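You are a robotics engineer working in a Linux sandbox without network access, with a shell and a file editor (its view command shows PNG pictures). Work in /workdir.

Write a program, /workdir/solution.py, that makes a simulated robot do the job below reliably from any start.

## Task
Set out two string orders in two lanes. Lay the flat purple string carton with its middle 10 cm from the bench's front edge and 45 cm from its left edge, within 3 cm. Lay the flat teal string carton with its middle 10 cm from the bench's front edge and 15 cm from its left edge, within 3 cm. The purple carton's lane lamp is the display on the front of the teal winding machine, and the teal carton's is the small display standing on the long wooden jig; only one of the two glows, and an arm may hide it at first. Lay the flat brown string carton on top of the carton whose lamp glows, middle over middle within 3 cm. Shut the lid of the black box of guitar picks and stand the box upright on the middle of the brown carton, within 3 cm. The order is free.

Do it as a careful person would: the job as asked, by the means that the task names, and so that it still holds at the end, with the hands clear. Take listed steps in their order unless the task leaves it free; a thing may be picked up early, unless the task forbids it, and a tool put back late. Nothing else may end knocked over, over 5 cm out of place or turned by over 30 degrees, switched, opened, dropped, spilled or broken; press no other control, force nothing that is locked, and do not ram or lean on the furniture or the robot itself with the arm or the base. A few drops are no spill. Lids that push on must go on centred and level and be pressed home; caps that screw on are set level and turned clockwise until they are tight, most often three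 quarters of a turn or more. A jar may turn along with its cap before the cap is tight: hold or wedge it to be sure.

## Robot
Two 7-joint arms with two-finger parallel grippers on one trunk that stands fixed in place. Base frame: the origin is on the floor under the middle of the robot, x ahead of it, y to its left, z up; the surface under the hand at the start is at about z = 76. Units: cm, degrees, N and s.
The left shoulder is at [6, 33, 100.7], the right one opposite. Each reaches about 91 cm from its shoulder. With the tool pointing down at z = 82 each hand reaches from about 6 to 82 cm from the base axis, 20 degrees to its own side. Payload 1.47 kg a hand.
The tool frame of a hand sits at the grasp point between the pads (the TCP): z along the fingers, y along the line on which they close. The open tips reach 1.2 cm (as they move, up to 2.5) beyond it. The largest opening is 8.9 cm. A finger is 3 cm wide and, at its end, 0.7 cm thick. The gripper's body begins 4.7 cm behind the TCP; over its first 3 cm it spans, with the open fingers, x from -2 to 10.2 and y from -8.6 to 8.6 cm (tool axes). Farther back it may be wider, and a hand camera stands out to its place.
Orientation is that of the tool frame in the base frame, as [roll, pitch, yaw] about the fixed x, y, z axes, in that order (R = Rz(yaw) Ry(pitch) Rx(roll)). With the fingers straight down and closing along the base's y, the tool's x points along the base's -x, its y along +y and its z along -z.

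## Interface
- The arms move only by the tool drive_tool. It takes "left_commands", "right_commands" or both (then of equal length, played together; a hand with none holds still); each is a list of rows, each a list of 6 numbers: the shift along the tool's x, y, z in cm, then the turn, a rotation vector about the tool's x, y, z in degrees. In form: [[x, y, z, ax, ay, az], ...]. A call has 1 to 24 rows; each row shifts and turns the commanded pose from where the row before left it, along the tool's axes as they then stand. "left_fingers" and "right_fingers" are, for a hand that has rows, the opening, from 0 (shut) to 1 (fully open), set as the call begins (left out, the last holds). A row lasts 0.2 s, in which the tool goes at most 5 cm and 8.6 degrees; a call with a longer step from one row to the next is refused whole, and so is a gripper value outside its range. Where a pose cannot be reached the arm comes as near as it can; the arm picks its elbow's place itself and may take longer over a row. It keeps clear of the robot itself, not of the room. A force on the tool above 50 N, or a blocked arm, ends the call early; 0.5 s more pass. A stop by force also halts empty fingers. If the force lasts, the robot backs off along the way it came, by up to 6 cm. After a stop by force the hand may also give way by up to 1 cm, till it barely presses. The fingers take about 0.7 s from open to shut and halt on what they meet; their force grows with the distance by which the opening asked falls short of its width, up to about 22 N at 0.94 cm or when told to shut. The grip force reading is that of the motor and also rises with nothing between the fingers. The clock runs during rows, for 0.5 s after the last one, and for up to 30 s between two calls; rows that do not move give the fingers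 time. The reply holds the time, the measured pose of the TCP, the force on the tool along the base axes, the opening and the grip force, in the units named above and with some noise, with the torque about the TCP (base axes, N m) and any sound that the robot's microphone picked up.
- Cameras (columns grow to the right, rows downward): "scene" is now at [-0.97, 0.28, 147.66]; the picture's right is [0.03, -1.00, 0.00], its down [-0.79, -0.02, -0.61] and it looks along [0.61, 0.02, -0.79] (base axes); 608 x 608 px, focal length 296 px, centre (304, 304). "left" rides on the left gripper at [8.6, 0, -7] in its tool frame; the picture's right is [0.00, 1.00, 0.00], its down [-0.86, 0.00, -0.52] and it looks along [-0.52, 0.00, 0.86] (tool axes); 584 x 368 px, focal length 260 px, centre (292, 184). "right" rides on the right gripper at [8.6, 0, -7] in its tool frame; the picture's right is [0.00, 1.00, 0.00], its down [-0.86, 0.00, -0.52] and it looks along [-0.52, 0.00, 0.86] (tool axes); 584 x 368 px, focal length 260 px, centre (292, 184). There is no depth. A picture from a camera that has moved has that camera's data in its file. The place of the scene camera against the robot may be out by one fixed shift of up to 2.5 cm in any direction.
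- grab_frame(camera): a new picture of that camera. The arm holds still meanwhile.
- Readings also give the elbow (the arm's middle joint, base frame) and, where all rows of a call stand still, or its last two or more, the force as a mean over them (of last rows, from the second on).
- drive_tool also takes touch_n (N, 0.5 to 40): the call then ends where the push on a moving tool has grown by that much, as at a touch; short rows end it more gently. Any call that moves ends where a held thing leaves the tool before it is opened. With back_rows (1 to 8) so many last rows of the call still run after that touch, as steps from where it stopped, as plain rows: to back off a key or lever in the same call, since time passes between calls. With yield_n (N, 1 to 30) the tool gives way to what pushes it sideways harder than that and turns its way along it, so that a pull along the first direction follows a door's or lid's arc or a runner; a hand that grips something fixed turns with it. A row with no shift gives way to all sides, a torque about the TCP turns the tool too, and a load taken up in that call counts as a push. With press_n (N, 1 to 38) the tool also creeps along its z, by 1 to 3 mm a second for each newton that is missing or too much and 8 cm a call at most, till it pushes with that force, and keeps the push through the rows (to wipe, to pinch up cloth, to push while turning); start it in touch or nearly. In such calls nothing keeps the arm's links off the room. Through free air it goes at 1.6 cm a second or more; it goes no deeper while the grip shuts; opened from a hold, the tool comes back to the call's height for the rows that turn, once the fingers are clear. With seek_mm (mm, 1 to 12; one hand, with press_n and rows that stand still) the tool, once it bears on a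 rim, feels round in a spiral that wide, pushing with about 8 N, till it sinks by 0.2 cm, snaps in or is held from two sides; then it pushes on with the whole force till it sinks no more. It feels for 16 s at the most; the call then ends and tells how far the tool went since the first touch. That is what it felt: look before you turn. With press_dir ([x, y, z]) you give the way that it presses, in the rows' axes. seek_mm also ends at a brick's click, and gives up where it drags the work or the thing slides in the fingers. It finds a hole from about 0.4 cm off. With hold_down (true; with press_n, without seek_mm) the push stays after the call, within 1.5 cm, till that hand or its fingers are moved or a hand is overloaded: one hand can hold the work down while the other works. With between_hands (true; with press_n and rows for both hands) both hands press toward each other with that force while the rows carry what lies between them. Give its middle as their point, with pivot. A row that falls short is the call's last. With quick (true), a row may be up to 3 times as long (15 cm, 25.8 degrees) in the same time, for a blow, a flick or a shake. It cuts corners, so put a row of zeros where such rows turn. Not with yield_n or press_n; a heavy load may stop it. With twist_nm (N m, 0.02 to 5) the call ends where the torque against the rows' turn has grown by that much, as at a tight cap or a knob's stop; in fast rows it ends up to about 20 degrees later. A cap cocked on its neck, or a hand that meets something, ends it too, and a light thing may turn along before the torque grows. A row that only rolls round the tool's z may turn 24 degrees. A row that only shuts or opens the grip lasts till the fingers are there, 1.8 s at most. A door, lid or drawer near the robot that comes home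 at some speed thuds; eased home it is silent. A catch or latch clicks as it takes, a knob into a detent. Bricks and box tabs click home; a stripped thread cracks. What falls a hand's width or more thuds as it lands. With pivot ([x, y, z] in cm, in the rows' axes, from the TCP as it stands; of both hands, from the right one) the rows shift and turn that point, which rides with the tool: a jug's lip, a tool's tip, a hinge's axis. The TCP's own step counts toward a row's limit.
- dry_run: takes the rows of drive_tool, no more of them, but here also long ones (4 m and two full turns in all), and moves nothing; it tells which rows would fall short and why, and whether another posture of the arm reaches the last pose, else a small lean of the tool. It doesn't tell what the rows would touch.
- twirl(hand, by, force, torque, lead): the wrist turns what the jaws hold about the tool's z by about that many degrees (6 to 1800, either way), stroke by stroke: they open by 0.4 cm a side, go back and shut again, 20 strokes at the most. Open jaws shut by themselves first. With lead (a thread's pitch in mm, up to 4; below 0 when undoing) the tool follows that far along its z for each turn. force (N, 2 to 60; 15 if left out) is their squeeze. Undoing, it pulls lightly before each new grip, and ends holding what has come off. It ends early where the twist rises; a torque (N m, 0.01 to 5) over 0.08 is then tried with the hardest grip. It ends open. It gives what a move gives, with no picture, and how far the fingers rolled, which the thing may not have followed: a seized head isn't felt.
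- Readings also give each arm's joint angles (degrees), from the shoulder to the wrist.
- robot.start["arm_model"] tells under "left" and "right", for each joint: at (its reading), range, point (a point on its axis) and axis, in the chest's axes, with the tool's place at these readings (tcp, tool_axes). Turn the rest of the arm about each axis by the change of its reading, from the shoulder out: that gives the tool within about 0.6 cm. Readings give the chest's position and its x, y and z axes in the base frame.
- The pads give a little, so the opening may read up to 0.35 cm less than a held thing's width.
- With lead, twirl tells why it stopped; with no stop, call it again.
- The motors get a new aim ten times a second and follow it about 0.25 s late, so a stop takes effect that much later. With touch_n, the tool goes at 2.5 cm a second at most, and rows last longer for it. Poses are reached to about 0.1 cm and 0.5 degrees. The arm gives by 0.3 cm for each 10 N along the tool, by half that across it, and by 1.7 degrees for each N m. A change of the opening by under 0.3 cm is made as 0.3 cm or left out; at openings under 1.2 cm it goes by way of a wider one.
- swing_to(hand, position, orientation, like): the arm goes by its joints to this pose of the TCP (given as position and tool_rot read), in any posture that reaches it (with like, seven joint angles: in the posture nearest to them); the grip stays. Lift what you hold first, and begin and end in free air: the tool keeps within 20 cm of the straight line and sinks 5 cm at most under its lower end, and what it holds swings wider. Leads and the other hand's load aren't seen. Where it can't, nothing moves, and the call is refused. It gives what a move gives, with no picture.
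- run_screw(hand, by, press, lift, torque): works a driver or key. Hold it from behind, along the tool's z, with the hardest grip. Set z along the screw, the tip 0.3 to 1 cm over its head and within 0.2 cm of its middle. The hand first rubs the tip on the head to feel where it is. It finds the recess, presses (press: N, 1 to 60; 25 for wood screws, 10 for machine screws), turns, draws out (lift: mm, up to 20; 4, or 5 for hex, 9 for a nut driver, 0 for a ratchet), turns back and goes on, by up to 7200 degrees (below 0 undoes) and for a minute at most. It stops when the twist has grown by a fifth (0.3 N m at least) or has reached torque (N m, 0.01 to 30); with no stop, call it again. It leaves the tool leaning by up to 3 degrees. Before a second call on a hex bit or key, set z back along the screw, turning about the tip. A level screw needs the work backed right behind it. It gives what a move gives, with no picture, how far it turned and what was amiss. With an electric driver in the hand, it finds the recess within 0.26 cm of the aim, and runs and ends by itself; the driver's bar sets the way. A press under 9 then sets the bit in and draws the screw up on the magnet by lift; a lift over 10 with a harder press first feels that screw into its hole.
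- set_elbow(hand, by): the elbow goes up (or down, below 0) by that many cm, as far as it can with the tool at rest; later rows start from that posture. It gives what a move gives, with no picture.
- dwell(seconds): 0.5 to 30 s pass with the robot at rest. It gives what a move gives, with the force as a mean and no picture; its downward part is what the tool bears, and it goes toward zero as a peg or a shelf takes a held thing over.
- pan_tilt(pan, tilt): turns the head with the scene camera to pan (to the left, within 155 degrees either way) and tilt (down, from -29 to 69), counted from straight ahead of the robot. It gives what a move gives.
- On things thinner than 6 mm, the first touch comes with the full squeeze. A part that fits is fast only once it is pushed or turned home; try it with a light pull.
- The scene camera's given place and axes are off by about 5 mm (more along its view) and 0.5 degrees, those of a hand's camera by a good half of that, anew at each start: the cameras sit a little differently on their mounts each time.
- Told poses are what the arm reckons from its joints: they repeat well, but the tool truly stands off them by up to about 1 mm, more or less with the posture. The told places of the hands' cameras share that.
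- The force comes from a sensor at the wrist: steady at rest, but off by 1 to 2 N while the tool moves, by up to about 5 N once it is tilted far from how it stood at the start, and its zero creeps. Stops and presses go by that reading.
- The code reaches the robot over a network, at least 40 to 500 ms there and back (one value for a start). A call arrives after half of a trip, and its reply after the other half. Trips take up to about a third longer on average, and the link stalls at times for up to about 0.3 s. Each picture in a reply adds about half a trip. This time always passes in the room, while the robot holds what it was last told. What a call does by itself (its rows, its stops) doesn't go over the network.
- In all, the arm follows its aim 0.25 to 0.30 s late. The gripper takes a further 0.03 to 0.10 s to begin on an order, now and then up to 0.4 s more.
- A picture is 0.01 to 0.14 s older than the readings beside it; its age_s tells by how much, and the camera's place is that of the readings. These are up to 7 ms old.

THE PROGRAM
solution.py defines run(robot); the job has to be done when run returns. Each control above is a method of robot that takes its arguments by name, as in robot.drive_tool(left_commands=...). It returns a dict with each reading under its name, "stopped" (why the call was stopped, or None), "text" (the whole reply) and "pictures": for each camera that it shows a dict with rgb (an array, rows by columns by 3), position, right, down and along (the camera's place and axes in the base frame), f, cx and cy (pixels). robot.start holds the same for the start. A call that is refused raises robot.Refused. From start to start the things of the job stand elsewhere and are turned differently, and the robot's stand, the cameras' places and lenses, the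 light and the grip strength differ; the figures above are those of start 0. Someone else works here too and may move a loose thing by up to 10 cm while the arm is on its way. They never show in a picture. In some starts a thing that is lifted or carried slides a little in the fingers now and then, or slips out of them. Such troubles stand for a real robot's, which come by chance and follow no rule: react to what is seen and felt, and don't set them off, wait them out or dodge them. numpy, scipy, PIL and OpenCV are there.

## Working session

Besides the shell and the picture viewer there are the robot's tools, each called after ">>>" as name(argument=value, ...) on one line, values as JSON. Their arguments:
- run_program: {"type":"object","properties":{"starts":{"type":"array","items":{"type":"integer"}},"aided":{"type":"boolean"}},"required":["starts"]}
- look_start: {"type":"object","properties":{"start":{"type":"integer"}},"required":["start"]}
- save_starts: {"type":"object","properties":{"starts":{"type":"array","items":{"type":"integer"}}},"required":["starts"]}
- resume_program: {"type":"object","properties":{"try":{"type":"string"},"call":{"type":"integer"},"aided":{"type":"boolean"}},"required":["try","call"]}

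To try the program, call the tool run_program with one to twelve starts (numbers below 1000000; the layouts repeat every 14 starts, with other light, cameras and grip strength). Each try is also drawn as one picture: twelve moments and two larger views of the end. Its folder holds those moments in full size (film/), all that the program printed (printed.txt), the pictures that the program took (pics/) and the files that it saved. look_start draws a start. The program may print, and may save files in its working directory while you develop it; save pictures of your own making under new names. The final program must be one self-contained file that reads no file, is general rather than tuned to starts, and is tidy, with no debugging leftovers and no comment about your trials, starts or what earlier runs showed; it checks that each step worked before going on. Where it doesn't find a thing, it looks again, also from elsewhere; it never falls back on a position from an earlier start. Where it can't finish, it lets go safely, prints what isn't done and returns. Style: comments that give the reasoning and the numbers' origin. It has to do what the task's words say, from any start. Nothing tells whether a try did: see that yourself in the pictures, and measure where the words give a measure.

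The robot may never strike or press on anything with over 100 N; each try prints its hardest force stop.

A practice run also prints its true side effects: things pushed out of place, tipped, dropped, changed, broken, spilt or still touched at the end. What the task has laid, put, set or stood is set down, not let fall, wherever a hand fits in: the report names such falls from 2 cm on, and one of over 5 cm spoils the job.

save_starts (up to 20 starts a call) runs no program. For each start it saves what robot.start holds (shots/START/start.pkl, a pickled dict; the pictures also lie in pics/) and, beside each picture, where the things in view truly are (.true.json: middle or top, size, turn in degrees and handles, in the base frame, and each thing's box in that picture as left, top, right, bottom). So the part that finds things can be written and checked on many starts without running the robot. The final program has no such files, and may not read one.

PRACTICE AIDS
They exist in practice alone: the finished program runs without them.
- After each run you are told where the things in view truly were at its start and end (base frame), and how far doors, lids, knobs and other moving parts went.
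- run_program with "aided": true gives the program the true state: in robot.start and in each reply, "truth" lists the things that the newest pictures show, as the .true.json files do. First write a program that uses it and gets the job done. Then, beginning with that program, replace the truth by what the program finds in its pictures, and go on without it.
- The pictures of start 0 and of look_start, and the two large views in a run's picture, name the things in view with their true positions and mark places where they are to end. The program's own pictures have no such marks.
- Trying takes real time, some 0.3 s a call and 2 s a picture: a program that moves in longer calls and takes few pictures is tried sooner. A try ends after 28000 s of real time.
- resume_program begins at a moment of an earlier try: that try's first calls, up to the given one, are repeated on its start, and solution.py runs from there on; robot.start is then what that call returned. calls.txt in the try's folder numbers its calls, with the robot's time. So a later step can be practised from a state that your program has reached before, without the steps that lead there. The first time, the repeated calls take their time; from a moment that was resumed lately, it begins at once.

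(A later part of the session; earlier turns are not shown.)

>>> run_program(starts=[14,15,16,17,18,19,20,21,22,23,24,25], aided=true)

```text
start 14: the program ran to its end; ended at 16 s after 10 calls; force stops 0; side effects: none; picture: runs/007_start14/film.png
truly, at the start (base frame, cm): string pack middle [62.0, 24.0, 76.4], turned -90.0 degrees; workbench top [79.6, -12.5, 76.0], turned -90.0 degrees; string pack middle [58.0, 8.7, 76.4], turned -95.0 degrees; string pack middle [49.6, -6.9, 76.4], turned -12.0 degrees; pick box lid middle [50.3, -39.3, 82.9], turned to 100.1 degrees (shut 0.0, open 110.0); pick box middle [55.6, -38.7, 77.3], turned 96.0 degrees; guitar pick middle [53.9, -37.6, 76.5], turned -162.0 degrees; guitar pick middle [57.3, -39.8, 76.5], turned 128.0 degrees; jig tuning key middle [70.8, 6.2, 77.5], turned to 0.0 degrees (shut 0.0, open 360.0); felt dauber middle [72.5, -37.5, 78.0], turned -38.0 degrees; wax tin middle [75.0, -27.0, 77.0], turned -90.0 degrees; sanding stick middle [74.2, -17.2, 76.6], turned -12.0 degrees; string jig middle [75.8, 25.0, 79.3], turned -90.0 degrees; sanding block middle [75.5, -8.0, 77.4], turned -127.0 degrees; polishing pad middle [76.5, -48.5, 77.3]
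truly, at the end (base frame, cm): string pack middle [62.0, 24.0, 76.4], turned -90.0 degrees; workbench top [79.6, -12.5, 76.0], turned -90.0 degrees; string pack middle [58.0, 8.7, 76.4], turned -95.0 degrees; string pack middle [49.6, -6.9, 76.4], turned -12.0 degrees; pick box lid middle [50.3, -39.3, 82.9], turned to 100.1 degrees (shut 0.0, open 110.0); pick box middle [55.6, -38.7, 77.3], turned 96.0 degrees; guitar pick middle [53.9, -37.6, 76.5], turned -162.0 degrees; guitar pick middle [57.3, -39.8, 76.5], turned 128.0 degrees; felt dauber middle [72.5, -37.5, 78.0], turned -38.0 degrees; string jig middle [75.8, 25.0, 79.3], turned -90.0 degrees; sanding block middle [75.5, -8.0, 77.4], turned -127.0 degrees; wax tin middle [75.0, -27.0, 77.0], turned -90.0 degrees; polishing pad middle [76.5, -48.5, 77.3]; pickup bobbin middle [85.5, 6.0, 76.8], turned -68.0 degrees; sanding stick middle [74.2, -17.2, 76.6], turned -12.0 degrees; guitar pickup middle [84.5, -41.5, 76.9], turned -121.0 degrees
truly, parts that move: pick box lid turns from 0 (shut) to 110 (open) degrees: 100.1 at the start, 100.1 to 100.1 on the way, 100.1 at the end; jig tuning key turns from 0 (shut) to 360 (open) degrees: 0 at the start, 0 to 0 on the way, 0 at the end
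   J [-32.0, -32.4, -0.9, 127.8, -0.4, 84.9, -3.0] [-33.0, -32.8, -0.1, 128.1, 0.0, 84.5, -3.1]
   J [-17.5, -15.3, 24.2, 105.9, 4.5, 73.2, 6.3] [-16.7, -15.2, 23.4, 105.8, 4.6, 73.5, 5.9]
s left t 12.4 [51.65, 25.03, 114.96] [-179.9, -15.1, 0.3] F [-0.3, 0.0, -0.2] M [-0.01, -0.04, 0.0] w 8.89 0.0 stop None []
s right t 12.4 [51.5, -24.97, 114.94] [-179.9, -14.8, 0.1] F [0.3, -0.2, -0.2] M [0.01, 0.03, 0.01] w 8.89 0.2 stop None []
c left t 15.6 [52.68, 10.74, 90.97] [-179.8, -15.0, -20.0] F [-0.3, -0.1, -0.1] M [0.01, -0.04, 0.0] w 8.89 0.0 stop None []
c right t 15.6 [50.09, -38.83, 95.01] [179.8, -15.1, -0.3] F [0.5, 0.0, 0.0] M [-0.01, 0.06, 0.0] w 8.89 0.1 stop None []

start 15: the program ran to its end; ended at 15 s after 10 calls; force stops 0; side effects: none; picture: runs/007_start15/film.png
truly, at the start (base frame, cm): string pack middle [59.1, 19.6, 76.4], turned -85.0 degrees; workbench top [84.6, -12.5, 76.0], turned -90.0 degrees; string pack middle [67.0, 7.0, 76.4], turned -90.0 degrees; string pack middle [65.2, -11.8, 76.4], turned 84.0 degrees; pick box lid middle [65.4, -30.7, 82.9], turned to 100.1 degrees (shut 0.0, open 110.0); pick box middle [63.7, -35.8, 77.3], turned -19.0 degrees; jig tuning key middle [75.8, 6.2, 77.5], turned to 0.0 degrees (shut 0.0, open 360.0)
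truly, at the end (base frame, cm): string pack middle [59.1, 19.6, 76.4], turned -85.0 degrees; workbench top [84.6, -12.5, 76.0], turned -90.0 degrees; string pack middle [67.0, 7.0, 76.4], turned -90.0 degrees; string pack middle [65.2, -11.8, 76.4], turned 84.0 degrees; pick box lid middle [65.4, -30.7, 82.9], turned to 100.1 degrees (shut 0.0, open 110.0); pick box middle [63.7, -35.8, 77.3], turned -19.0 degrees; guitar pick middle [62.0, -36.9, 76.5], turned 13.0 degrees; jig tuning key middle [75.8, 6.2, 77.5], turned to 0.0 degrees (shut 0.0, open 360.0); guitar pick middle [65.4, -34.7, 76.5], turned 83.0 degrees; felt dauber middle [77.5, -37.5, 78.0], turned -38.0 degrees; sanding block middle [80.5, -8.0, 77.4], turned -127.0 degrees; string jig middle [80.8, 25.0, 79.3], turned -90.0 degrees; wax tin middle [80.0, -27.0, 77.0], turned -90.0 degrees; polishing pad middle [81.5, -48.5, 77.3]; pickup bobbin middle [90.5, 6.0, 76.8], turned -68.0 degrees; sanding stick middle [79.2, -17.2, 76.6], turned -12.0 degrees
truly, parts that move: pick box lid turns from 0 (shut) to 110 (open) degrees: 100.1 at the start, 100.1 to 100.1 on the way, 100.1 at the end; jig tuning key turns from 0 (shut) to 360 (open) degrees: 0 at the start, 0 to 0 on the way, 0 at the end
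   J [-33.4, -32.8, 0.2, 128.2, 0.0, 84.4, -3.3] [-33.2, -32.5, 0.0, 128.0, 0.0, 84.5, -3.2]
   J [-16.5, -4.7, 25.0, 96.0, -0.1, 73.7, 8.9] [-16.4, -5.2, 24.9, 96.6, 0.0, 73.1, 9.0]
s left t 11.5 [56.48, 25.03, 115.04] [179.8, -14.7, 0.2] F [0.6, 0.0, 0.4] M [0.0, 0.09, -0.01] w 8.88 0.1 stop None []
s right t 11.5 [56.45, -25.03, 115.05] [-179.8, -15.2, -0.4] F [0.1, 0.3, -0.2] M [-0.05, -0.01, -0.02] w 8.88 0.1 stop None []
c left t 14.7 [61.79, 8.9, 90.97] [180.0, -15.0, -20.1] F [0.6, 0.3, 0.3] M [-0.04, 0.09, -0.02] w 8.88 0.0 stop None []
c right t 14.7 [58.19, -35.86, 95.05] [179.7, -14.6, 0.4] F [0.1, 0.2, -0.1] M [-0.04, 0.01, -0.01] w 8.88 0.1 stop None []

start 16: the program ran to its end; ended at 16 s after 10 calls; force stops 0; side effects: none; picture: runs/007_start16/film.png
truly, at the start (base frame, cm): string pack middle [62.0, 19.0, 76.4], turned -90.0 degrees; workbench top [79.6, -17.5, 76.0], turned -90.0 degrees; string pack middle [53.5, -3.0, 76.4], turned -3.0 degrees; string pack middle [62.0, -15.0, 76.4], turned -90.0 degrees; pick box lid middle [45.7, -35.7, 82.9], turned to 100.1 degrees (shut 0.0, open 110.0); pick box middle [51.1, -36.0, 77.3], turned 87.0 degrees; guitar pick middle [49.6, -34.7, 76.5], turned -171.0 degrees; guitar pick middle [52.7, -37.4, 76.5], turned 119.0 degrees; jig tuning key middle [70.8, 1.2, 77.5], turned to 0.0 degrees (shut 0.0, open 360.0); string jig middle [75.8, 20.0, 79.3], turned -90.0 degrees; wax tin middle [75.0, -32.0, 77.0], turned -90.0 degrees; felt dauber middle [72.5, -42.5, 78.0], turned -38.0 degrees; sanding stick middle [74.2, -22.2, 76.6], turned -12.0 degrees; sanding block middle [75.5, -13.0, 77.4], turned -127.0 degrees
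truly, at the end (base frame, cm): string pack middle [62.0, 19.0, 76.4], turned -90.0 degrees; workbench top [79.6, -17.5, 76.0], turned -90.0 degrees; string pack middle [53.5, -3.0, 76.4], turned -3.0 degrees; string pack middle [62.0, -15.0, 76.4], turned -90.0 degrees; pick box lid middle [45.7, -35.7, 82.9], turned to 100.1 degrees (shut 0.0, open 110.0); pick box middle [51.1, -36.0, 77.3], turned 87.0 degrees; guitar pick middle [49.6, -34.7, 76.5], turned -171.0 degrees; guitar pick middle [52.7, -37.4, 76.5], turned 119.0 degrees; sanding block middle [75.5, -13.0, 77.4], turned -127.0 degrees; felt dauber middle [72.5, -42.5, 78.0], turned -38.0 degrees; wax tin middle [75.0, -32.0, 77.0], turned -90.0 degrees; sanding stick middle [74.2, -22.2, 76.6], turned -12.0 degrees; string jig middle [75.8, 20.0, 79.3], turned -90.0 degrees; polishing pad middle [76.5, -53.5, 77.3]; pickup bobbin middle [86.7, -9.0, 76.8], turned -126.0 degrees; fretboard sample middle [83.0, -23.0, 77.0], turned -90.0 degrees
truly, parts that move: pick box lid turns from 0 (shut) to 110 (open) degrees: 100.1 at the start, 100.1 to 100.1 on the way, 100.1 at the end; jig tuning key turns from 0 (shut) to 360 (open) degrees: 0 at the start, 0 to 0 on the way, 0 at the end
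   J [-33.1, -32.6, -0.1, 128.1, 0.0, 84.5, -3.1] [-33.0, -32.6, -0.2, 128.0, 0.0, 84.6, -3.1]
   J [-15.8, -13.7, 29.2, 103.7, 3.1, 73.5, 13.0] [-17.7, -16.1, 18.3, 107.2, 5.1, 73.2, -0.1]
s left t 11.9 [51.41, 19.9, 115.05] [-179.9, -15.2, 0.0] F [0.2, -0.3, 0.1] M [0.04, 0.05, 0.01] w 8.87 0.1 stop None []
s right t 11.9 [51.49, -29.95, 114.94] [180.0, -14.9, -0.2] F [-0.1, 0.6, 0.1] M [-0.09, -0.02, -0.03] w 8.87 0.2 stop None []
c left t 15.1 [48.11, -1.09, 91.0] [180.0, -15.2, -20.2] F [0.0, 0.1, 0.4] M [-0.02, 0.02, -0.01] w 8.87 0.0 stop None []
c right t 15.1 [45.58, -36.04, 95.01] [180.0, -14.9, -0.2] F [-0.1, 0.5, 0.0] M [-0.08, -0.02, -0.02] w 8.87 0.0 stop None []

start 17: the program ran to its end; ended at 20 s after 10 calls; force stops 0; side effects: none; picture: runs/007_start17/film.png
truly, at the start (base frame, cm): string pack middle [68.2, 21.7, 76.4], turned -5.0 degrees; workbench top [84.6, -12.5, 76.0], turned -90.0 degrees; string pack middle [67.0, 7.0, 76.4], turned -90.0 degrees; string pack middle [70.2, -8.3, 76.4], turned -1.0 degrees; pick box lid middle [49.6, -35.6, 82.9], turned to 100.1 degrees (shut 0.0, open 110.0); pick box middle [51.8, -40.5, 77.3], turned 24.0 degrees; guitar pick middle [52.3, -38.6, 76.5], turned 126.0 degrees; guitar pick middle [51.3, -42.5, 76.5], turned 56.0 degrees; felt dauber middle [77.5, -37.5, 78.0], turned -38.0 degrees
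truly, at the end (base frame, cm): string pack middle [68.2, 21.7, 76.4], turned -5.0 degrees; workbench top [84.6, -12.5, 76.0], turned -90.0 degrees; string pack middle [67.0, 7.0, 76.4], turned -90.0 degrees; string pack middle [70.2, -8.3, 76.4], turned -1.0 degrees; pick box lid middle [49.6, -35.6, 82.9], turned to 100.1 degrees (shut 0.0, open 110.0); pick box middle [51.8, -40.5, 77.3], turned 24.0 degrees; guitar pick middle [51.3, -42.5, 76.5], turned 56.0 degrees; guitar pick middle [52.3, -38.6, 76.5], turned 126.0 degrees; jig tuning key middle [75.8, 6.2, 77.5], turned to 0.0 degrees (shut 0.0, open 360.0); string jig middle [80.8, 25.0, 79.3], turned -90.0 degrees; sanding block middle [80.5, -8.0, 77.4], turned -127.0 degrees; pickup bobbin middle [90.5, 6.0, 76.8], turned -68.0 degrees; sanding stick middle [79.2, -17.2, 76.6], turned -12.0 degrees; pickup bobbin middle [91.7, -4.0, 76.8], turned -126.0 degrees; felt dauber middle [77.5, -37.5, 78.0], turned -38.0 degrees; speed dial middle [96.7, 2.2, 79.3], turned to 0.0 degrees (shut 0.0, open 120.0)
truly, parts that move: pick box lid turns from 0 (shut) to 110 (open) degrees: 100.1 at the start, 100.1 to 100.1 on the way, 100.1 at the end; jig tuning key turns from 0 (shut) to 360 (open) degrees: 0 at the start, 0 to 0 on the way, 0 at the end; speed dial turns from 0 (shut) to 120 (open) degrees: 0 at the start, 0 to 0 on the way, 0 at the end
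   J [-33.3, -32.5, -0.1, 128.0, 0.1, 84.5, -3.2] [-33.1, -32.5, -0.1, 128.0, 0.1, 84.5, -3.3]
   J [-16.3, -4.9, 25.0, 96.3, 0.0, 73.4, 8.7] [-16.3, -5.1, 24.9, 96.7, -0.2, 73.2, 8.7]
s left t 13.7 [56.42, 24.91, 115.05] [179.9, -14.9, -0.1] F [0.0, 0.1, 0.4] M [-0.01, 0.02, 0.0] w 8.88 0.1 stop None []
s right t 13.7 [56.4, -24.97, 114.95] [179.9, -15.0, 0.1] F [0.0, -0.2, -0.2] M [0.03, -0.01, 0.03] w 8.88 0.1 stop None []
c left t 18.1 [61.75, 8.98, 90.92] [-179.7, -14.9, -20.0] F [0.0, 0.2, -0.1] M [-0.02, 0.0, 0.0] w 8.88 0.1 stop None []
c right t 18.1 [46.34, -40.49, 95.04] [-180.0, -15.0, 0.1] F [0.3, 0.2, 0.2] M [-0.03, 0.05, 0.01] w 8.88 0.1 stop None []

start 18: the program ran to its end; ended at 14 s after 10 calls; force stops 0; side effects: none; picture: runs/007_start18/film.png
truly, at the start (base frame, cm): string pack middle [57.0, 24.0, 76.4], turned -90.0 degrees; workbench top [74.6, -12.5, 76.0], turned -90.0 degrees; string pack middle [55.9, 8.0, 76.4], turned 89.0 degrees; string pack middle [57.0, -10.0, 76.4], turned -90.0 degrees; pick box lid middle [49.8, -44.2, 82.9], turned to 100.1 degrees (shut 0.0, open 110.0); pick box middle [45.4, -41.1, 77.3], turned -126.0 degrees; jig tuning key middle [65.8, 6.2, 77.5], turned to 0.0 degrees (shut 0.0, open 360.0); string jig middle [70.8, 25.0, 79.3], turned -90.0 degrees; guitar pick middle [44.8, -39.1, 76.5], turned -94.0 degrees; sanding block middle [70.5, -8.0, 77.4], turned -127.0 degrees; guitar pick middle [45.9, -43.0, 76.5], turned -24.0 degrees; pickup bobbin middle [80.5, 6.0, 76.8], turned -68.0 degrees; sanding stick middle [69.2, -17.2, 76.6], turned -12.0 degrees; pickup bobbin middle [81.7, -4.0, 76.8], turned -126.0 degrees; reset button middle [87.1, 11.0, 78.8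], slid to -0.0 (shut 0.0, open 0.3); speed dial middle [86.7, 2.2, 79.3], turned to 0.0 degrees (shut 0.0, open 120.0)
truly, at the end (base frame, cm): string pack middle [57.0, 24.0, 76.4], turned -90.0 degrees; workbench top [74.6, -12.5, 76.0], turned -90.0 degrees; string pack middle [55.9, 8.0, 76.4], turned 89.0 degrees; string pack middle [57.0, -10.0, 76.4], turned -90.0 degrees; pick box lid middle [49.8, -44.2, 82.9], turned to 100.1 degrees (shut 0.0, open 110.0); pick box middle [45.4, -41.1, 77.3], turned -126.0 degrees; guitar pick middle [44.8, -39.1, 76.5], turned -94.0 degrees; guitar pick middle [45.9, -43.0, 76.5], turned -24.0 degrees; string jig middle [70.8, 25.0, 79.3], turned -90.0 degrees; sanding block middle [70.5, -8.0, 77.4], turned -127.0 degrees; felt dauber middle [67.5, -37.5, 78.0], turned -38.0 degrees; pickup bobbin middle [80.5, 6.0, 76.8], turned -68.0 degrees; sanding stick middle [69.2, -17.2, 76.6], turned -12.0 degrees; polishing pad middle [71.5, -48.5, 77.3]; pickup bobbin middle [81.7, -4.0, 76.8], turned -126.0 degrees; jack test block middle [67.5, -59.5, 77.1], turned -118.0 degrees
truly, parts that move: pick box lid turns from 0 (shut) to 110 (open) degrees: 100.1 at the start, 100.1 to 100.1 on the way, 100.1 at the end; jig tuning key turns from 0 (shut) to 360 (open) degrees: 0 at the start, 0 to 0 on the way, 0 at the end; reset button slides from 0 (shut) to 3 (open) mm: -0 at the start, -0 to -0 on the way, -0 at the end; speed dial turns from 0 (shut) to 120 (open) degrees: 0 at the start, 0 to 0 on the way, 0 at the end
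   J [-32.9, -32.6, -0.2, 128.1, -0.1, 84.5, -3.1] [-33.4, -32.5, 0.1, 128.1, 0.1, 84.5, -3.2]
   J [-17.9, -25.7, 23.0, 113.8, 8.8, 75.3, 3.3] [-16.6, -25.7, 22.0, 113.9, 8.4, 75.2, 3.7]
s left t 11.1 [46.43, 24.96, 115.0] [-179.9, -14.8, 0.1] F [0.0, -0.3, 0.2] M [0.03, 0.0, 0.01] w 8.87 0.0 stop None []
s right t 11.1 [46.38, -24.95, 115.05] [-180.0, -14.9, -0.1] F [-0.3, -0.1, -0.3] M [0.0, -0.06, 0.0] w 8.87 0.0 stop None []
c left t 13.8 [50.68, 9.88, 90.99] [179.9, -15.3, -20.1] F [-0.1, 0.0, 0.1] M [-0.01, 0.0, 0.01] w 8.87 0.1 stop None []
c right t 13.8 [40.05, -41.19, 95.03] [-180.0, -14.9, -0.1] F [0.2, -0.2, -0.1] M [0.01, 0.01, 0.0] w 8.87 0.1 stop None []

start 19: the program ran to its end; ended at 15 s after 10 calls; force stops 0; side effects: none; picture: runs/007_start19/film.png
truly, at the start (base frame, cm): string pack middle [56.9, 24.4, 76.4], turned -95.0 degrees; workbench top [79.6, -7.5, 76.0], turned -90.0 degrees; string pack middle [62.0, 12.0, 76.4], turned -90.0 degrees; string pack middle [45.7, -8.4, 76.4], turned 87.0 degrees; pick box lid middle [56.4, -49.3, 82.9], turned to 100.1 degrees (shut 0.0, open 110.0); pick box middle [57.4, -44.0, 77.3], turned 170.0 degrees; guitar pick middle [55.9, -45.3, 76.5], turned -88.0 degrees; guitar pick middle [58.9, -42.6, 76.5], turned -158.0 degrees; jig tuning key middle [70.8, 11.2, 77.5], turned to 0.0 degrees (shut 0.0, open 360.0); felt dauber middle [72.5, -32.5, 78.0], turned -38.0 degrees; wax tin middle [75.0, -22.0, 77.0], turned -90.0 degrees; sanding block middle [75.5, -3.0, 77.4], turned -127.0 degrees; polishing pad middle [76.5, -43.5, 77.3]; jack test block middle [72.5, -54.5, 77.1], turned -118.0 degrees; sanding stick middle [74.2, -12.2, 76.6], turned -12.0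 degrees
truly, at the end (base frame, cm): string pack middle [56.9, 24.4, 76.4], turned -95.0 degrees; workbench top [79.6, -7.5, 76.0], turned -90.0 degrees; string pack middle [62.0, 12.0, 76.4], turned -90.0 degrees; string pack middle [45.7, -8.4, 76.4], turned 87.0 degrees; pick box lid middle [56.4, -49.3, 82.9], turned to 100.1 degrees (shut 0.0, open 110.0); pick box middle [57.4, -44.0, 77.3], turned 170.0 degrees; guitar pick middle [55.9, -45.3, 76.5], turned -88.0 degrees; jig tuning key middle [70.8, 11.2, 77.5], turned to 0.0 degrees (shut 0.0, open 360.0); guitar pick middle [58.9, -42.6, 76.5], turned -158.0 degrees; string jig middle [75.8, 30.0, 79.3], turned -90.0 degrees; sanding block middle [75.5, -3.0, 77.4], turned -127.0 degrees; jack test block middle [72.5, -54.5, 77.1], turned -118.0 degrees; felt dauber middle [72.5, -32.5, 78.0], turned -38.0 degrees; polishing pad middle [76.5, -43.5, 77.3]; pickup bobbin middle [85.5, 11.0, 76.8], turned -68.0 degrees; sanding stick middle [74.2, -12.2, 76.6], turned -12.0 degrees
truly, parts that move: pick box lid turns from 0 (shut) to 110 (open) degrees: 100.1 at the start, 100.1 to 100.1 on the way, 100.1 at the end; jig tuning key turns from 0 (shut) to 360 (open) degrees: 0 at the start, 0 to 0 on the way, 0 at the end
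   J [-32.2, -32.7, -0.8, 128.0, -0.3, 84.5, -3.1] [-33.5, -32.7, 0.1, 128.1, 0.2, 84.5, -3.3]
   J [-17.0, -15.8, 17.5, 107.0, 5.0, 73.3, -0.2] [-16.3, -13.4, 29.6, 103.6, 3.1, 73.6, 13.0]
s left t 11.9 [51.57, 30.1, 114.94] [179.8, -14.8, 0.1] F [-0.1, 0.1, -0.1] M [-0.01, -0.02, 0.0] w 8.89 0.1 stop None []
s right t 11.9 [51.48, -19.96, 114.89] [179.9, -14.9, -0.1] F [0.3, 0.0, 0.3] M [0.01, 0.06, 0.0] w 8.89 0.1 stop None []
c left t 15.0 [56.72, 14.01, 90.84] [-179.8, -15.0, -20.0] F [0.2, 0.0, -0.1] M [0.0, 0.02, 0.0] w 8.89 0.1 stop None []
c right t 15.0 [51.98, -44.04, 95.01] [180.0, -14.8, 0.0] F [0.3, -0.3, -0.1] M [0.04, 0.04, 0.01] w 8.89 0.0 stop None []

start 20: the program ran to its end; ended at 17 s after 10 calls; force stops 0; side effects: none; picture: runs/007_start20/film.png
truly, at the start (base frame, cm): string pack middle [63.1, 29.8, 76.4], turned -88.0 degrees; workbench top [79.6, -7.5, 76.0], turned -90.0 degrees; string pack middle [60.0, 11.9, 76.4], turned 87.0 degrees; string pack middle [60.8, -1.7, 76.4], turned 2.0 degrees; pick box lid middle [59.8, -24.9, 82.9], turned to 100.1 degrees (shut 0.0, open 110.0); pick box middle [55.3, -22.1, 77.3], turned -122.0 degrees; guitar pick middle [55.9, -24.0, 76.5], turned -20.0 degrees; guitar pick middle [54.6, -20.2, 76.5], turned -90.0 degrees; felt dauber middle [72.5, -32.5, 78.0], turned -38.0 degrees; wax tin middle [75.0, -22.0, 77.0], turned -90.0 degrees; polishing pad middle [76.5, -43.5, 77.3]; sanding stick middle [74.2, -12.2, 76.6], turned -12.0 degrees; jack nut middle [72.5, -54.5, 78.0], turned -118.0 degrees; guitar pickup middle [84.5, -36.5, 76.9], turned -121.0 degrees; jack test block middle [72.5, -54.5, 77.1], turned -118.0 degrees; fretboard sample middle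 [83.0, -13.0, 77.0], turned -90.0 degrees
truly, at the end (base frame, cm): string pack middle [63.1, 29.8, 76.4], turned -88.0 degrees; workbench top [79.6, -7.5, 76.0], turned -90.0 degrees; string pack middle [60.0, 11.9, 76.4], turned 87.0 degrees; string pack middle [60.8, -1.7, 76.4], turned 2.0 degrees; pick box lid middle [59.8, -24.9, 82.9], turned to 100.1 degrees (shut 0.0, open 110.0); pick box middle [55.3, -22.1, 77.3], turned -122.0 degrees; guitar pick middle [54.6, -20.2, 76.5], turned -90.0 degrees; guitar pick middle [55.9, -24.0, 76.5], turned -20.0 degrees; sanding block middle [75.5, -3.0, 77.4], turned -127.0 degrees; string jig middle [75.8, 30.0, 79.3], turned -90.0 degrees; wax tin middle [75.0, -22.0, 77.0], turned -90.0 degrees; sanding stick middle [74.2, -12.2, 76.6], turned -12.0 degrees; pickup bobbin middle [85.5, 11.0, 76.8], turned -68.0 degrees; pickup bobbin middle [86.7, 1.0, 76.8], turned -126.0 degrees; fretboard sample middle [83.0, -13.0, 77.0], turned -90.0 degrees; speed dial middle [91.7, 7.2, 79.3], turned to 0.0 degrees (shut 0.0, open 120.0)
truly, parts that move: pick box lid turns from 0 (shut) to 110 (open) degrees: 100.1 at the start, 100.1 to 100.1 on the way, 100.1 at the end; jig tuning key turns from 0 (shut) to 360 (open) degrees: 0 at the start, 0 to 0 on the way, 0 at the end; speed dial turns from 0 (shut) to 120 (open) degrees: 0 at the start, 0 to 0 on the way, 0 at the end
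   J [-32.6, -32.6, -0.5, 128.1, -0.1, 84.5, -2.9] [-33.5, -32.6, 0.1, 128.0, 0.1, 84.6, -3.1]
   J [-17.2, -16.1, 18.0, 107.2, 4.7, 73.5, 0.0] [-16.3, -13.6, 29.4, 103.6, 3.4, 73.6, 12.8]
s left t 12.4 [51.41, 29.89, 114.93] [-179.8, -14.7, -0.1] F [0.2, -0.2, -0.4] M [0.04, 0.02, 0.01] w 8.88 0.1 stop None []
s right t 12.4 [51.44, -19.98, 115.04] [-179.9, -15.1, -0.1] F [-0.6, 0.0, 0.4] M [-0.01, -0.08, -0.01] w 8.88 0.0 stop None []
c left t 15.9 [54.78, 13.76, 91.11] [179.8, -15.3, -19.9] F [0.2, 0.1, -0.1] M [-0.02, 0.02, -0.01] w 8.88 0.0 stop None []
c right t 15.9 [49.81, -22.18, 94.97] [-179.9, -15.0, -0.1] F [-0.7, 0.0, 0.1] M [0.0, -0.08, 0.0] w 8.88 0.1 stop None []

start 21: the program ran to its end; ended at 14 s after 10 calls; force stops 0; side effects: none; picture: runs/007_start21/film.png
truly, at the start (base frame, cm): string pack middle [59.8, 25.4, 76.4], turned 177.0 degrees; workbench top [74.6, -12.5, 76.0], turned -90.0 degrees; string pack middle [43.7, 9.7, 76.4], turned 92.0 degrees; string pack middle [45.4, -10.2, 76.4], turned 179.0 degrees; pick box lid middle [46.6, -38.7, 82.9], turned to 100.1 degrees (shut 0.0, open 110.0); pick box middle [48.2, -43.8, 77.3], turned 17.0 degrees; jig tuning key middle [65.8, 6.2, 77.5], turned to 0.0 degrees (shut 0.0, open 360.0); guitar pick middle [47.5, -45.7, 76.5], turned 49.0 degrees; sanding block middle [70.5, -8.0, 77.4], turned -127.0 degrees
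truly, at the end (base frame, cm): string pack middle [59.8, 25.4, 76.4], turned 177.0 degrees; workbench top [74.6, -12.5, 76.0], turned -90.0 degrees; string pack middle [43.7, 9.7, 76.4], turned 92.0 degrees; string pack middle [45.4, -10.2, 76.4], turned 179.0 degrees; pick box lid middle [46.6, -38.7, 82.9], turned to 100.1 degrees (shut 0.0, open 110.0); pick box middle [48.2, -43.8, 77.3], turned 17.0 degrees; guitar pick middle [47.5, -45.7, 76.5], turned 49.0 degrees; guitar pick middle [48.9, -42.0, 76.5], turned 119.0 degrees; jig tuning key middle [65.8, 6.2, 77.5], turned to 0.0 degrees (shut 0.0, open 360.0); felt dauber middle [67.5, -37.5, 78.0], turned -38.0 degrees; polishing pad middle [71.5, -48.5, 77.3]; jack test block middle [67.5, -59.5, 77.1], turned -118.0 degrees; wax tin middle [70.0, -27.0, 77.0], turned -90.0 degrees; string jig middle [70.8, 25.0, 79.3], turned -90.0 degrees; sanding block middle [70.5, -8.0, 77.4], turned -127.0 degrees; guitar pickup middle [79.5, -41.5, 76.9], turned -121.0 degrees
truly, parts that move: pick box lid turns from 0 (shut) to 110 (open) degrees: 100.1 at the start, 100.1 to 100.1 on the way, 100.1 at the end; jig tuning key turns from 0 (shut) to 360 (open) degrees: 0 at the start, 0 to 0 on the way, 0 at the end
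   J [-31.9, -32.5, -1.0, 127.9, -0.5, 84.8, -2.8] [-33.4, -32.6, 0.0, 127.9, 0.2, 84.6, -3.4]
   J [-16.8, -25.5, 22.2, 113.7, 8.3, 75.2, 3.6] [-16.7, -25.5, 22.2, 114.0, 8.3, 75.0, 4.0]
s left t 10.7 [46.5, 25.02, 115.07] [-179.8, -14.9, 0.0] F [-0.1, -0.1, 0.0] M [0.0, -0.01, 0.0] w 8.88 0.1 stop None []
s right t 10.7 [46.51, -24.98, 114.9] [179.9, -14.9, -0.4] F [-0.2, -0.8, -0.7] M [0.11, -0.06, 0.04] w 8.88 0.2 stop None []
c left t 13.5 [38.52, 11.68, 90.91] [-179.8, -15.1, -20.0] F [0.0, 0.1, 0.2] M [-0.01, 0.0, 0.0] w 8.88 0.2 stop None []
c right t 13.5 [42.85, -43.9, 95.04] [179.9, -14.9, 0.2] F [-0.1, -0.6, -0.7] M [0.07, -0.05, 0.03] w 8.88 0.1 stop None []

start 22: the program ran to its end; ended at 15 s after 10 calls; force stops 0; side effects: none; picture: runs/007_start22/film.png
truly, at the start (base frame, cm): string pack middle [66.0, 21.7, 76.4], turned 179.0 degrees; workbench top [79.6, -12.5, 76.0], turned -90.0 degrees; string pack middle [52.5, 3.7, 76.4], turned -3.0 degrees; string pack middle [55.1, -21.8, 76.4], turned -178.0 degrees; pick box lid middle [50.0, -43.4, 82.9], turned to 100.1 degrees (shut 0.0, open 110.0); pick box middle [46.9, -39.0, 77.3], turned -145.0 degrees; guitar pick middle [47.0, -36.9, 76.5], turned -113.0 degrees; guitar pick middle [46.8, -41.0, 76.5], turned -43.0 degrees; felt dauber middle [72.5, -37.5, 78.0], turned -38.0 degrees; wax tin middle [75.0, -27.0, 77.0], turned -90.0 degrees
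truly, at the end (base frame, cm): string pack middle [66.0, 21.7, 76.4], turned 179.0 degrees; workbench top [79.6, -12.5, 76.0], turned -90.0 degrees; string pack middle [52.5, 3.7, 76.4], turned -3.0 degrees; string pack middle [55.1, -21.8, 76.4], turned -178.0 degrees; pick box lid middle [50.0, -43.4, 82.9], turned to 100.1 degrees (shut 0.0, open 110.0); pick box middle [46.9, -39.0, 77.3], turned -145.0 degrees; guitar pick middle [46.8, -41.0, 76.5], turned -43.0 degrees; guitar pick middle [47.0, -36.9, 76.5], turned -113.0 degrees; sanding block middle [75.5, -8.0, 77.4], turned -127.0 degrees; felt dauber middle [72.5, -37.5, 78.0], turned -38.0 degrees; sanding stick middle [74.2, -17.2, 76.6], turned -12.0 degrees; wax tin middle [75.0, -27.0, 77.0], turned -90.0 degrees; polishing pad middle [76.5, -48.5, 77.3]; pickup bobbin middle [85.5, 6.0, 76.8], turned -68.0 degrees; jack test block middle [72.5, -59.5, 77.1], turned -118.0 degrees; pickup bobbin middle [86.7, -4.0, 76.8], turned -126.0 degrees
truly, parts that move: pick box lid turns from 0 (shut) to 110 (open) degrees: 100.1 at the start, 100.1 to 100.1 on the way, 100.1 at the end; jig tuning key turns from 0 (shut) to 360 (open) degrees: 0 at the start, 0 to 0 on the way, 0 at the end
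   J [-33.3, -32.6, 0.0, 128.0, 0.1, 84.5, -3.3] [-32.0, -32.7, -0.9, 128.1, -0.5, 84.6, -2.7]
   J [-17.0, -15.4, 23.8, 106.0, 4.5, 73.3, 6.3] [-17.1, -15.5, 23.7, 106.0, 4.8, 73.3, 5.6]
s left t 11.7 [51.5, 24.93, 114.88] [-180.0, -14.9, 0.1] F [-0.5, 0.3, 0.6] M [-0.05, -0.05, -0.01] w 8.88 0.1 stop None []
s right t 11.7 [51.49, -24.97, 115.0] [-179.9, -15.0, 0.2] F [0.3, -0.3, 0.0] M [0.02, 0.02, 0.01] w 8.88 0.1 stop None []
c left t 14.5 [47.14, 5.67, 91.03] [179.8, -15.0, -19.9] F [0.1, 0.1, 0.6] M [0.0, 0.02, 0.0] w 8.88 0.0 stop None []
c right t 14.5 [41.38, -38.9, 95.0] [179.8, -15.0, 0.0] F [0.5, -0.1, -0.2] M [0.0, 0.05, 0.01] w 8.88 0.1 stop None []

start 23: the program ran to its end; ended at 14 s after 10 calls; force stops 0; side effects: none; picture: runs/007_start23/film.png
truly, at the start (base frame, cm): string pack middle [67.0, 29.0, 76.4], turned -90.0 degrees; workbench top [84.6, -7.5, 76.0], turned -90.0 degrees; string pack middle [66.9, 13.8, 76.4], turned 177.0 degrees; string pack middle [62.9, -5.9, 76.4], turned -97.0 degrees; pick box lid middle [57.8, -17.3, 82.9], turned to 100.1 degrees (shut 0.0, open 110.0); pick box middle [52.7, -19.0, 77.3], turned -72.0 degrees; guitar pick middle [50.7, -18.3, 76.5], turned -40.0 degrees; guitar pick middle [54.5, -19.7, 76.5], turned 30.0 degrees
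truly, at the end (base frame, cm): string pack middle [67.0, 29.0, 76.4], turned -90.0 degrees; workbench top [84.6, -7.5, 76.0], turned -90.0 degrees; string pack middle [66.9, 13.8, 76.4], turned 177.0 degrees; string pack middle [62.9, -5.9, 76.4], turned -97.0 degrees; pick box lid middle [57.8, -17.3, 82.9], turned to 100.1 degrees (shut 0.0, open 110.0); pick box middle [52.7, -19.0, 77.3], turned -72.0 degrees; guitar pick middle [50.7, -18.3, 76.5], turned -40.0 degrees; guitar pick middle [54.5, -19.7, 76.5], turned 30.0 degrees; jig tuning key middle [75.8, 11.2, 77.5], turned to 0.0 degrees (shut 0.0, open 360.0); string jig middle [80.8, 30.0, 79.3], turned -90.0 degrees; sanding block middle [80.5, -3.0, 77.4], turned -127.0 degrees; pickup bobbin middle [90.5, 11.0, 76.8], turned -68.0 degrees; sanding stick middle [79.2, -12.2, 76.6], turned -12.0 degrees; pickup bobbin middle [91.7, 1.0, 76.8], turned -126.0 degrees; wax tin middle [80.0, -22.0, 77.0], turned -90.0 degrees; speed dial middle [96.7, 7.2, 79.3], turned to 0.0 degrees (shut 0.0, open 120.0)
truly, parts that move: pick box lid turns from 0 (shut) to 110 (open) degrees: 100.1 at the start, 100.1 to 100.1 on the way, 100.1 at the end; jig tuning key turns from 0 (shut) to 360 (open) degrees: 0 at the start, 0 to 0 on the way, 0 at the end; speed dial turns from 0 (shut) to 120 (open) degrees: 0 at the start, 0 to 0 on the way, 0 at the end
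   J [-32.4, -32.8, -0.5, 128.2, -0.3, 84.4, -2.5] [-33.4, -32.5, 0.1, 127.9, 0.2, 84.6, -3.4]
   J [-16.5, -6.1, 18.8, 97.7, 1.7, 73.1, 2.3] [-15.1, -2.7, 30.6, 94.1, -3.0, 73.7, 16.2]
s left t 11.3 [56.39, 29.93, 115.04] [179.7, -14.9, 0.1] F [0.4, -0.1, 0.7] M [0.02, 0.06, 0.0] w 8.87 0.1 stop None []
s right t 11.3 [56.42, -19.87, 114.91] [179.8, -15.1, 0.0] F [0.4, 0.3, 0.1] M [-0.04, 0.06, -0.01] w 8.87 0.1 stop None []
c left t 14.2 [61.49, 15.68, 90.88] [-179.6, -15.1, -20.4] F [-0.1, -0.1, 0.1] M [0.01, -0.01, -0.01] w 8.87 0.1 stop None []
c right t 14.2 [47.16, -19.1, 94.99] [179.8, -15.1, -0.1] F [0.2, 0.2, 0.0] M [-0.02, 0.03, -0.01] w 8.87 0.1 stop None []

start 24: the program ran to its end; ended at 15 s after 10 calls; force stops 0; side effects: none; picture: runs/007_start24/film.png
truly, at the start (base frame, cm): string pack middle [48.2, 27.4, 76.4], turned 90.0 degrees; workbench top [79.6, -7.5, 76.0], turned -90.0 degrees; string pack middle [51.4, 7.7, 76.4], turned -2.0 degrees; string pack middle [54.2, -5.5, 76.4], turned -12.0 degrees; pick box lid middle [48.1, -37.5, 82.9], turned to 100.1 degrees (shut 0.0, open 110.0); pick box middle [53.5, -37.7, 77.3], turned 88.0 degrees; guitar pick middle [55.1, -39.0, 76.5], turned 120.0 degrees; jig tuning key middle [70.8, 11.2, 77.5], turned to 0.0 degrees (shut 0.0, open 360.0); sanding block middle [75.5, -3.0, 77.4], turned -127.0 degrees; string jig middle [75.8, 30.0, 79.3], turned -90.0 degrees; felt dauber middle [72.5, -32.5, 78.0], turned -38.0 degrees
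truly, at the end (base frame, cm): string pack middle [48.2, 27.4, 76.4], turned 90.0 degrees; workbench top [79.6, -7.5, 76.0], turned -90.0 degrees; string pack middle [51.4, 7.7, 76.4], turned -2.0 degrees; string pack middle [54.2, -5.5, 76.4], turned -12.0 degrees; pick box lid middle [48.1, -37.5, 82.9], turned to 100.1 degrees (shut 0.0, open 110.0); pick box middle [53.5, -37.7, 77.3], turned 88.0 degrees; guitar pick middle [52.0, -36.4, 76.5], turned -170.0 degrees; guitar pick middle [55.1, -39.0, 76.5], turned 120.0 degrees; felt dauber middle [72.5, -32.5, 78.0], turned -38.0 degrees; polishing pad middle [76.5, -43.5, 77.3]; sanding block middle [75.5, -3.0, 77.4], turned -127.0 degrees; wax tin middle [75.0, -22.0, 77.0], turned -90.0 degrees; sanding stick middle [74.2, -12.2, 76.6], turned -12.0 degrees; string jig middle [75.8, 30.0, 79.3], turned -90.0 degrees; guitar pickup middle [84.5, -36.5, 76.9], turned -121.0 degrees; pickup bobbin middle [85.5, 11.0, 76.8], turned -68.0 degrees
truly, parts that move: pick box lid turns from 0 (shut) to 110 (open) degrees: 100.1 at the start, 100.1 to 100.1 on the way, 100.1 at the end; jig tuning key turns from 0 (shut) to 360 (open) degrees: 0 at the start, 0 to 0 on the way, 0 at the end
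   J [-33.4, -32.4, 0.1, 127.9, 0.1, 84.8, -3.3] [-33.3, -32.7, -0.1, 128.2, 0.2, 84.4, -3.2]
   J [-18.1, -16.4, 18.6, 107.3, 5.0, 73.2, -0.3] [-16.0, -13.3, 29.2, 103.5, 3.2, 73.6, 13.1]
s left t 11.8 [51.43, 29.99, 115.06] [-179.8, -15.1, 0.0] F [0.2, -0.3, -0.1] M [0.04, 0.03, 0.01] w 8.88 0.0 stop None []
s right t 11.8 [51.51, -19.98, 114.93] [-179.9, -14.9, -0.2] F [0.0, 0.0, 0.0] M [0.0, 0.0, -0.01] w 8.88 0.0 stop None []
c left t 14.9 [46.17, 9.63, 91.01] [-179.8, -15.2, -19.8] F [0.2, 0.0, 0.2] M [0.0, 0.03, 0.0] w 8.88 0.1 stop None []
c right t 14.9 [48.02, -37.83, 95.06] [180.0, -14.9, -0.1] F [0.2, 0.3, 0.1] M [-0.03, 0.04, -0.02] w 8.88 0.0 stop None []

start 25: the program ran to its end; ended at 17 s after 10 calls; force stops 0; side effects: none; picture: runs/007_start25/film.png
truly, at the start (base frame, cm): string pack middle [57.0, 24.0, 76.4], turned -90.0 degrees; workbench top [74.6, -12.5, 76.0], turned -90.0 degrees; string pack middle [59.2, 2.4, 76.4], turned -94.0 degrees; string pack middle [42.6, -10.3, 76.4], turned -104.0 degrees; pick box lid middle [62.6, -34.8, 82.9], turned to 100.1 degrees (shut 0.0, open 110.0); pick box middle [57.2, -34.5, 77.3], turned -93.0 degrees; guitar pick middle [55.6, -33.1, 76.5], turned -61.0 degrees; guitar pick middle [58.7, -35.8, 76.5], turned 9.0 degrees; felt dauber middle [67.5, -37.5, 78.0], turned -38.0 degrees; kitchen scale tare button middle [72.4, 67.5, 97.9], slid to -0.0 (shut 0.0, open 0.2); wax tin middle [70.0, -27.0, 77.0], turned -90.0 degrees; polishing pad middle [71.5, -48.5, 77.3]; sanding stick middle [69.2, -17.2, 76.6], turned -12.0 degrees; jack test block middle [67.5, -59.5, 77.1], turned -118.0 degrees; guitar pickup middle [79.5, -41.5, 76.9], turned -121.0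 degrees
truly, at the end (base frame, cm): string pack middle [57.0, 24.0, 76.4], turned -90.0 degrees; workbench top [74.6, -12.5, 76.0], turned -90.0 degrees; string pack middle [59.2, 2.4, 76.4], turned -94.0 degrees; string pack middle [42.6, -10.3, 76.4], turned -104.0 degrees; pick box lid middle [62.6, -34.8, 82.9], turned to 100.1 degrees (shut 0.0, open 110.0); pick box middle [57.2, -34.5, 77.3], turned -93.0 degrees; jig tuning key middle [65.8, 6.2, 77.5], turned to 0.0 degrees (shut 0.0, open 360.0); guitar pick middle [55.6, -33.1, 76.5], turned -61.0 degrees; guitar pick middle [58.7, -35.8, 76.5], turned 9.0 degrees; felt dauber middle [67.5, -37.5, 78.0], turned -38.0 degrees; sanding block middle [70.5, -8.0, 77.4], turned -127.0 degrees; wax tin middle [70.0, -27.0, 77.0], turned -90.0 degrees; polishing pad middle [71.5, -48.5, 77.3]; sanding stick middle [69.2, -17.2, 76.6], turned -12.0 degrees; string jig middle [70.8, 25.0, 79.3], turned -90.0 degrees; pickup bobbin middle [81.7, -4.0, 76.8], turned -126.0 degrees
truly, parts that move: pick box lid turns from 0 (shut) to 110 (open) degrees: 100.1 at the start, 100.1 to 100.1 on the way, 100.1 at the end; kitchen scale tare button slides from 0 (shut) to 2 (open) mm: -0 at the start, -0 to -0 on the way, -0 at the end; jig tuning key turns from 0 (shut) to 360 (open) degrees: 0 at the start, 0 to 0 on the way, 0 at the end
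   J [-33.3, -32.7, 0.1, 128.1, 0.0, 84.6, -3.1] [-33.3, -32.5, 0.1, 128.1, 0.0, 84.5, -3.2]
   J [-16.3, -25.7, 21.8, 114.0, 8.4, 74.9, 3.4] [-16.4, -25.5, 22.0, 113.8, 8.2, 75.3, 3.8]
s left t 12.2 [46.45, 24.95, 115.03] [179.9, -15.1, -0.1] F [-0.4, -0.1, -0.1] M [0.02, -0.06, 0.0] w 8.88 0.1 stop None []
s right t 12.2 [46.41, -24.91, 115.05] [179.9, -14.9, 0.0] F [0.0, 0.1, -0.2] M [-0.02, 0.01, 0.0] w 8.88 0.0 stop None []
c left t 15.9 [53.94, 4.4, 90.97] [-179.7, -15.0, -20.0] F [0.0, 0.2, -0.1] M [-0.02, 0.0, 0.0] w 8.88 0.2 stop None []
c right t 15.9 [51.79, -34.51, 95.04] [-180.0, -15.1, 0.0] F [0.6, -0.3, -0.2] M [0.05, 0.1, 0.02] w 8.88 0.1 stop None []
```

>>> run_program(starts=[26,27], aided=true)

```text
start 26: the program ran to its end; ended at 17 s after 10 calls; force stops 0; side effects: none; picture: runs/008_start26/film.png
truly, at the start (base frame, cm): string pack middle [56.8, 20.3, 76.4], turned 93.0 degrees; workbench top [79.6, -17.5, 76.0], turned -90.0 degrees; string pack middle [59.1, -2.4, 76.4], turned 1.0 degrees; string pack middle [62.0, -15.0, 76.4], turned -90.0 degrees; pick box lid middle [50.6, -26.6, 82.9], turned to 100.1 degrees (shut 0.0, open 110.0); pick box middle [47.3, -22.4, 77.3], turned -142.0 degrees; guitar pick middle [47.3, -24.4, 76.5], turned -40.0 degrees; guitar pick middle [47.3, -20.3, 76.5], turned -110.0 degrees; sanding stick middle [74.2, -22.2, 76.6], turned -12.0 degrees; wax tin middle [75.0, -32.0, 77.0], turned -90.0 degrees; sanding block middle [75.5, -13.0, 77.4], turned -127.0 degrees; felt dauber middle [72.5, -42.5, 78.0], turned -38.0 degrees; jig tuning key middle [70.8, 1.2, 77.5], turned to 0.0 degrees (shut 0.0, open 360.0)
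truly, at the end (base frame, cm): string pack middle [56.8, 20.3, 76.4], turned 93.0 degrees; workbench top [79.6, -17.5, 76.0], turned -90.0 degrees; string pack middle [59.1, -2.4, 76.4], turned 1.0 degrees; string pack middle [62.0, -15.0, 76.4], turned -90.0 degrees; pick box lid middle [50.6, -26.6, 82.9], turned to 100.1 degrees (shut 0.0, open 110.0); pick box middle [47.3, -22.4, 77.3], turned -142.0 degrees; guitar pick middle [47.3, -24.4, 76.5], turned -40.0 degrees; guitar pick middle [47.3, -20.3, 76.5], turned -110.0 degrees; sanding block middle [75.5, -13.0, 77.4], turned -127.0 degrees; sanding stick middle [74.2, -22.2, 76.6], turned -12.0 degrees; string jig middle [75.8, 20.0, 79.3], turned -90.0 degrees; pickup bobbin middle [86.7, -9.0, 76.8], turned -126.0 degrees; wax tin middle [75.0, -32.0, 77.0], turned -90.0 degrees; fretboard sample middle [83.0, -23.0, 77.0], turned -90.0 degrees
truly, parts that move: pick box lid turns from 0 (shut) to 110 (open) degrees: 100.1 at the start, 100.1 to 100.1 on the way, 100.1 at the end; jig tuning key turns from 0 (shut) to 360 (open) degrees: 0 at the start, 0 to 0 on the way, 0 at the end; speed dial turns from 0 (shut) to 120 (open) degrees: 0 at the start, 0 to 0 on the way, 0 at the end
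   J [-33.3, -32.6, 0.2, 128.1, 0.0, 84.5, -3.2] [-33.5, -32.6, 0.1, 128.1, 0.2, 84.5, -3.4]
   J [-16.2, -13.3, 29.2, 103.2, 3.3, 73.9, 12.9] [-18.2, -16.2, 18.6, 107.2, 5.1, 73.2, -0.3]
s left t 12.4 [51.48, 20.03, 115.07] [179.9, -14.8, 0.2] F [0.1, 1.0, -0.1] M [-0.15, 0.02, -0.04] w 8.88 0.1 stop None []
s right t 12.4 [51.51, -30.02, 114.98] [-180.0, -15.0, -0.1] F [0.2, -0.4, -0.3] M [0.06, 0.03, 0.01] w 8.88 0.1 stop None []
c left t 16.2 [53.93, -0.47, 91.02] [-179.7, -15.1, -20.1] F [0.0, 0.7, -0.1] M [-0.1, -0.01, -0.02] w 8.88 0.1 stop None []
c right t 16.2 [41.75, -22.49, 94.92] [-180.0, -15.0, -0.1] F [0.2, -0.3, 0.1] M [0.05, 0.05, 0.01] w 8.88 0.0 stop None []

start 27: the program ran to its end; ended at 17 s after 10 calls; force stops 0; side effects: none; picture: runs/008_start27/film.png
truly, at the start (base frame, cm): string pack middle [60.7, 38.6, 76.4], turned 5.0 degrees; workbench top [79.6, -7.5, 76.0], turned -90.0 degrees; string pack middle [62.0, 12.0, 76.4], turned -90.0 degrees; string pack middle [62.0, -5.0, 76.4], turned -90.0 degrees; pick box lid middle [53.4, -33.6, 82.9], turned to 100.1 degrees (shut 0.0, open 110.0); pick box middle [48.2, -34.9, 77.3], turned -76.0 degrees; jig tuning key middle [70.8, 11.2, 77.5], turned to 0.0 degrees (shut 0.0, open 360.0); guitar pick middle [46.3, -34.1, 76.5], turned -44.0 degrees; guitar pick middle [50.0, -35.7, 76.5], turned 26.0 degrees
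truly, at the end (base frame, cm): string pack middle [60.7, 38.6, 76.4], turned 5.0 degrees; workbench top [79.6, -7.5, 76.0], turned -90.0 degrees; string pack middle [62.0, 12.0, 76.4], turned -90.0 degrees; string pack middle [62.0, -5.0, 76.4], turned -90.0 degrees; pick box lid middle [53.4, -33.6, 82.9], turned to 100.1 degrees (shut 0.0, open 110.0); pick box middle [48.2, -34.9, 77.3], turned -76.0 degrees; guitar pick middle [46.3, -34.1, 76.5], turned -44.0 degrees; jig tuning key middle [70.8, 11.2, 77.5], turned to 0.0 degrees (shut 0.0, open 360.0); guitar pick middle [50.0, -35.7, 76.5], turned 26.0 degrees; sanding block middle [75.5, -3.0, 77.4], turned -127.0 degrees; string jig middle [75.8, 30.0, 79.3], turned -90.0 degrees; pickup bobbin middle [85.5, 11.0, 76.8], turned -68.0 degrees; sanding stick middle [74.2, -12.2, 76.6], turned -12.0 degrees; felt dauber middle [72.5, -32.5, 78.0], turned -38.0 degrees; pickup bobbin middle [86.7, 1.0, 76.8], turned -126.0 degrees; speed dial middle [91.7, 7.2, 79.3], turned to 0.0 degrees (shut 0.0, open 120.0)
truly, parts that move: pick box lid turns from 0 (shut) to 110 (open) degrees: 100.1 at the start, 100.1 to 100.1 on the way, 100.1 at the end; jig tuning key turns from 0 (shut) to 360 (open) degrees: 0 at the start, 0 to 0 on the way, 0 at the end; speed dial turns from 0 (shut) to 120 (open) degrees: 0 at the start, 0 to 0 on the way, 0 at the end
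   J [-33.2, -32.7, 0.0, 128.2, 0.1, 84.3, -3.3] [-33.0, -32.7, -0.1, 128.2, -0.2, 84.5, -3.0]
   J [-17.9, -15.9, 18.5, 106.8, 5.0, 73.7, -0.3] [-15.7, -13.2, 29.1, 103.1, 2.9, 74.0, 13.2]
s left t 12.6 [51.48, 29.9, 115.0] [180.0, -14.6, -0.1] F [0.7, 0.1, -0.1] M [-0.01, 0.1, -0.01] w 8.89 0.1 stop None []
s right t 12.6 [51.43, -19.92, 115.13] [179.9, -14.9, -0.1] F [0.2, 0.0, -0.3] M [0.0, 0.03, 0.0] w 8.89 0.0 stop None []
c left t 16.2 [56.82, 13.93, 90.97] [180.0, -15.2, -19.9] F [0.3, 0.1, 0.1] M [-0.02, 0.04, -0.01] w 8.89 0.1 stop None []
c right t 16.2 [42.78, -34.9, 94.88] [-179.9, -15.1, 0.0] F [0.2, -0.1, -0.4] M [0.03, 0.03, 0.01] w 8.89 0.0 stop None []
```

```bash
cd /workdir; ls runs/007_start14; cat > dev/load.py <<'E'
import pickle,glob,re
def load():
    D={}
    for f in glob.glob('/workdir/runs/00[78]_start*/**/data.pkl',recursive=True):
        D[int(re.search(r'start(\d+)',f).group(1))]=pickle.load(open(f,'rb'))
    return dict(sorted(D.items()))
E
cd dev; python3 - <<'E'
from load import *
import cv2,numpy as np
D=load(); print(list(D))
rows=[]
for s in (14,15,20):
    d=D[s]
    rows.append(np.hstack([d[1][2]['rgb'],d[2][2]['rgb'],d[4][2]['rgb']]))
cv2.imwrite('../tmp/a.png',np.vstack(rows)[...,::-1])
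# lamps
T=[]
for s,d in D.items():
    p=d[0][2]; b=[t for x in d for t in x[3] if t['name']=='workbench'][0]; f=b['top'][0]-38.4; l=b['top'][1]+62.5
    q=np.array([f+45,l-28,79])-p['position']; u=int(p['cx']+p['f']*(q@p['right'])/(q@p['along'])); v=int(p['cy']+p['f']*(q@p['down'])/(q@p['along']))
    T.append(cv2.resize(p['rgb'][v-35:v+35,u-55:u+55],None,fx=4,fy=4,interpolation=cv2.INTER_CUBIC))
T+= [T[0]*0]*2
cv2.imwrite('../tmp/b.png',np.vstack([np.hstack(T[i:i+4]) for i in range(0,16,4)])[...,::-1])
E
```

```text
calls.txt
data.pkl
film
film.png
pics
printed.txt
solution.py
[14, 15, 16, 17, 18, 19, 20, 21, 22, 23, 24, 25, 26, 27]
```

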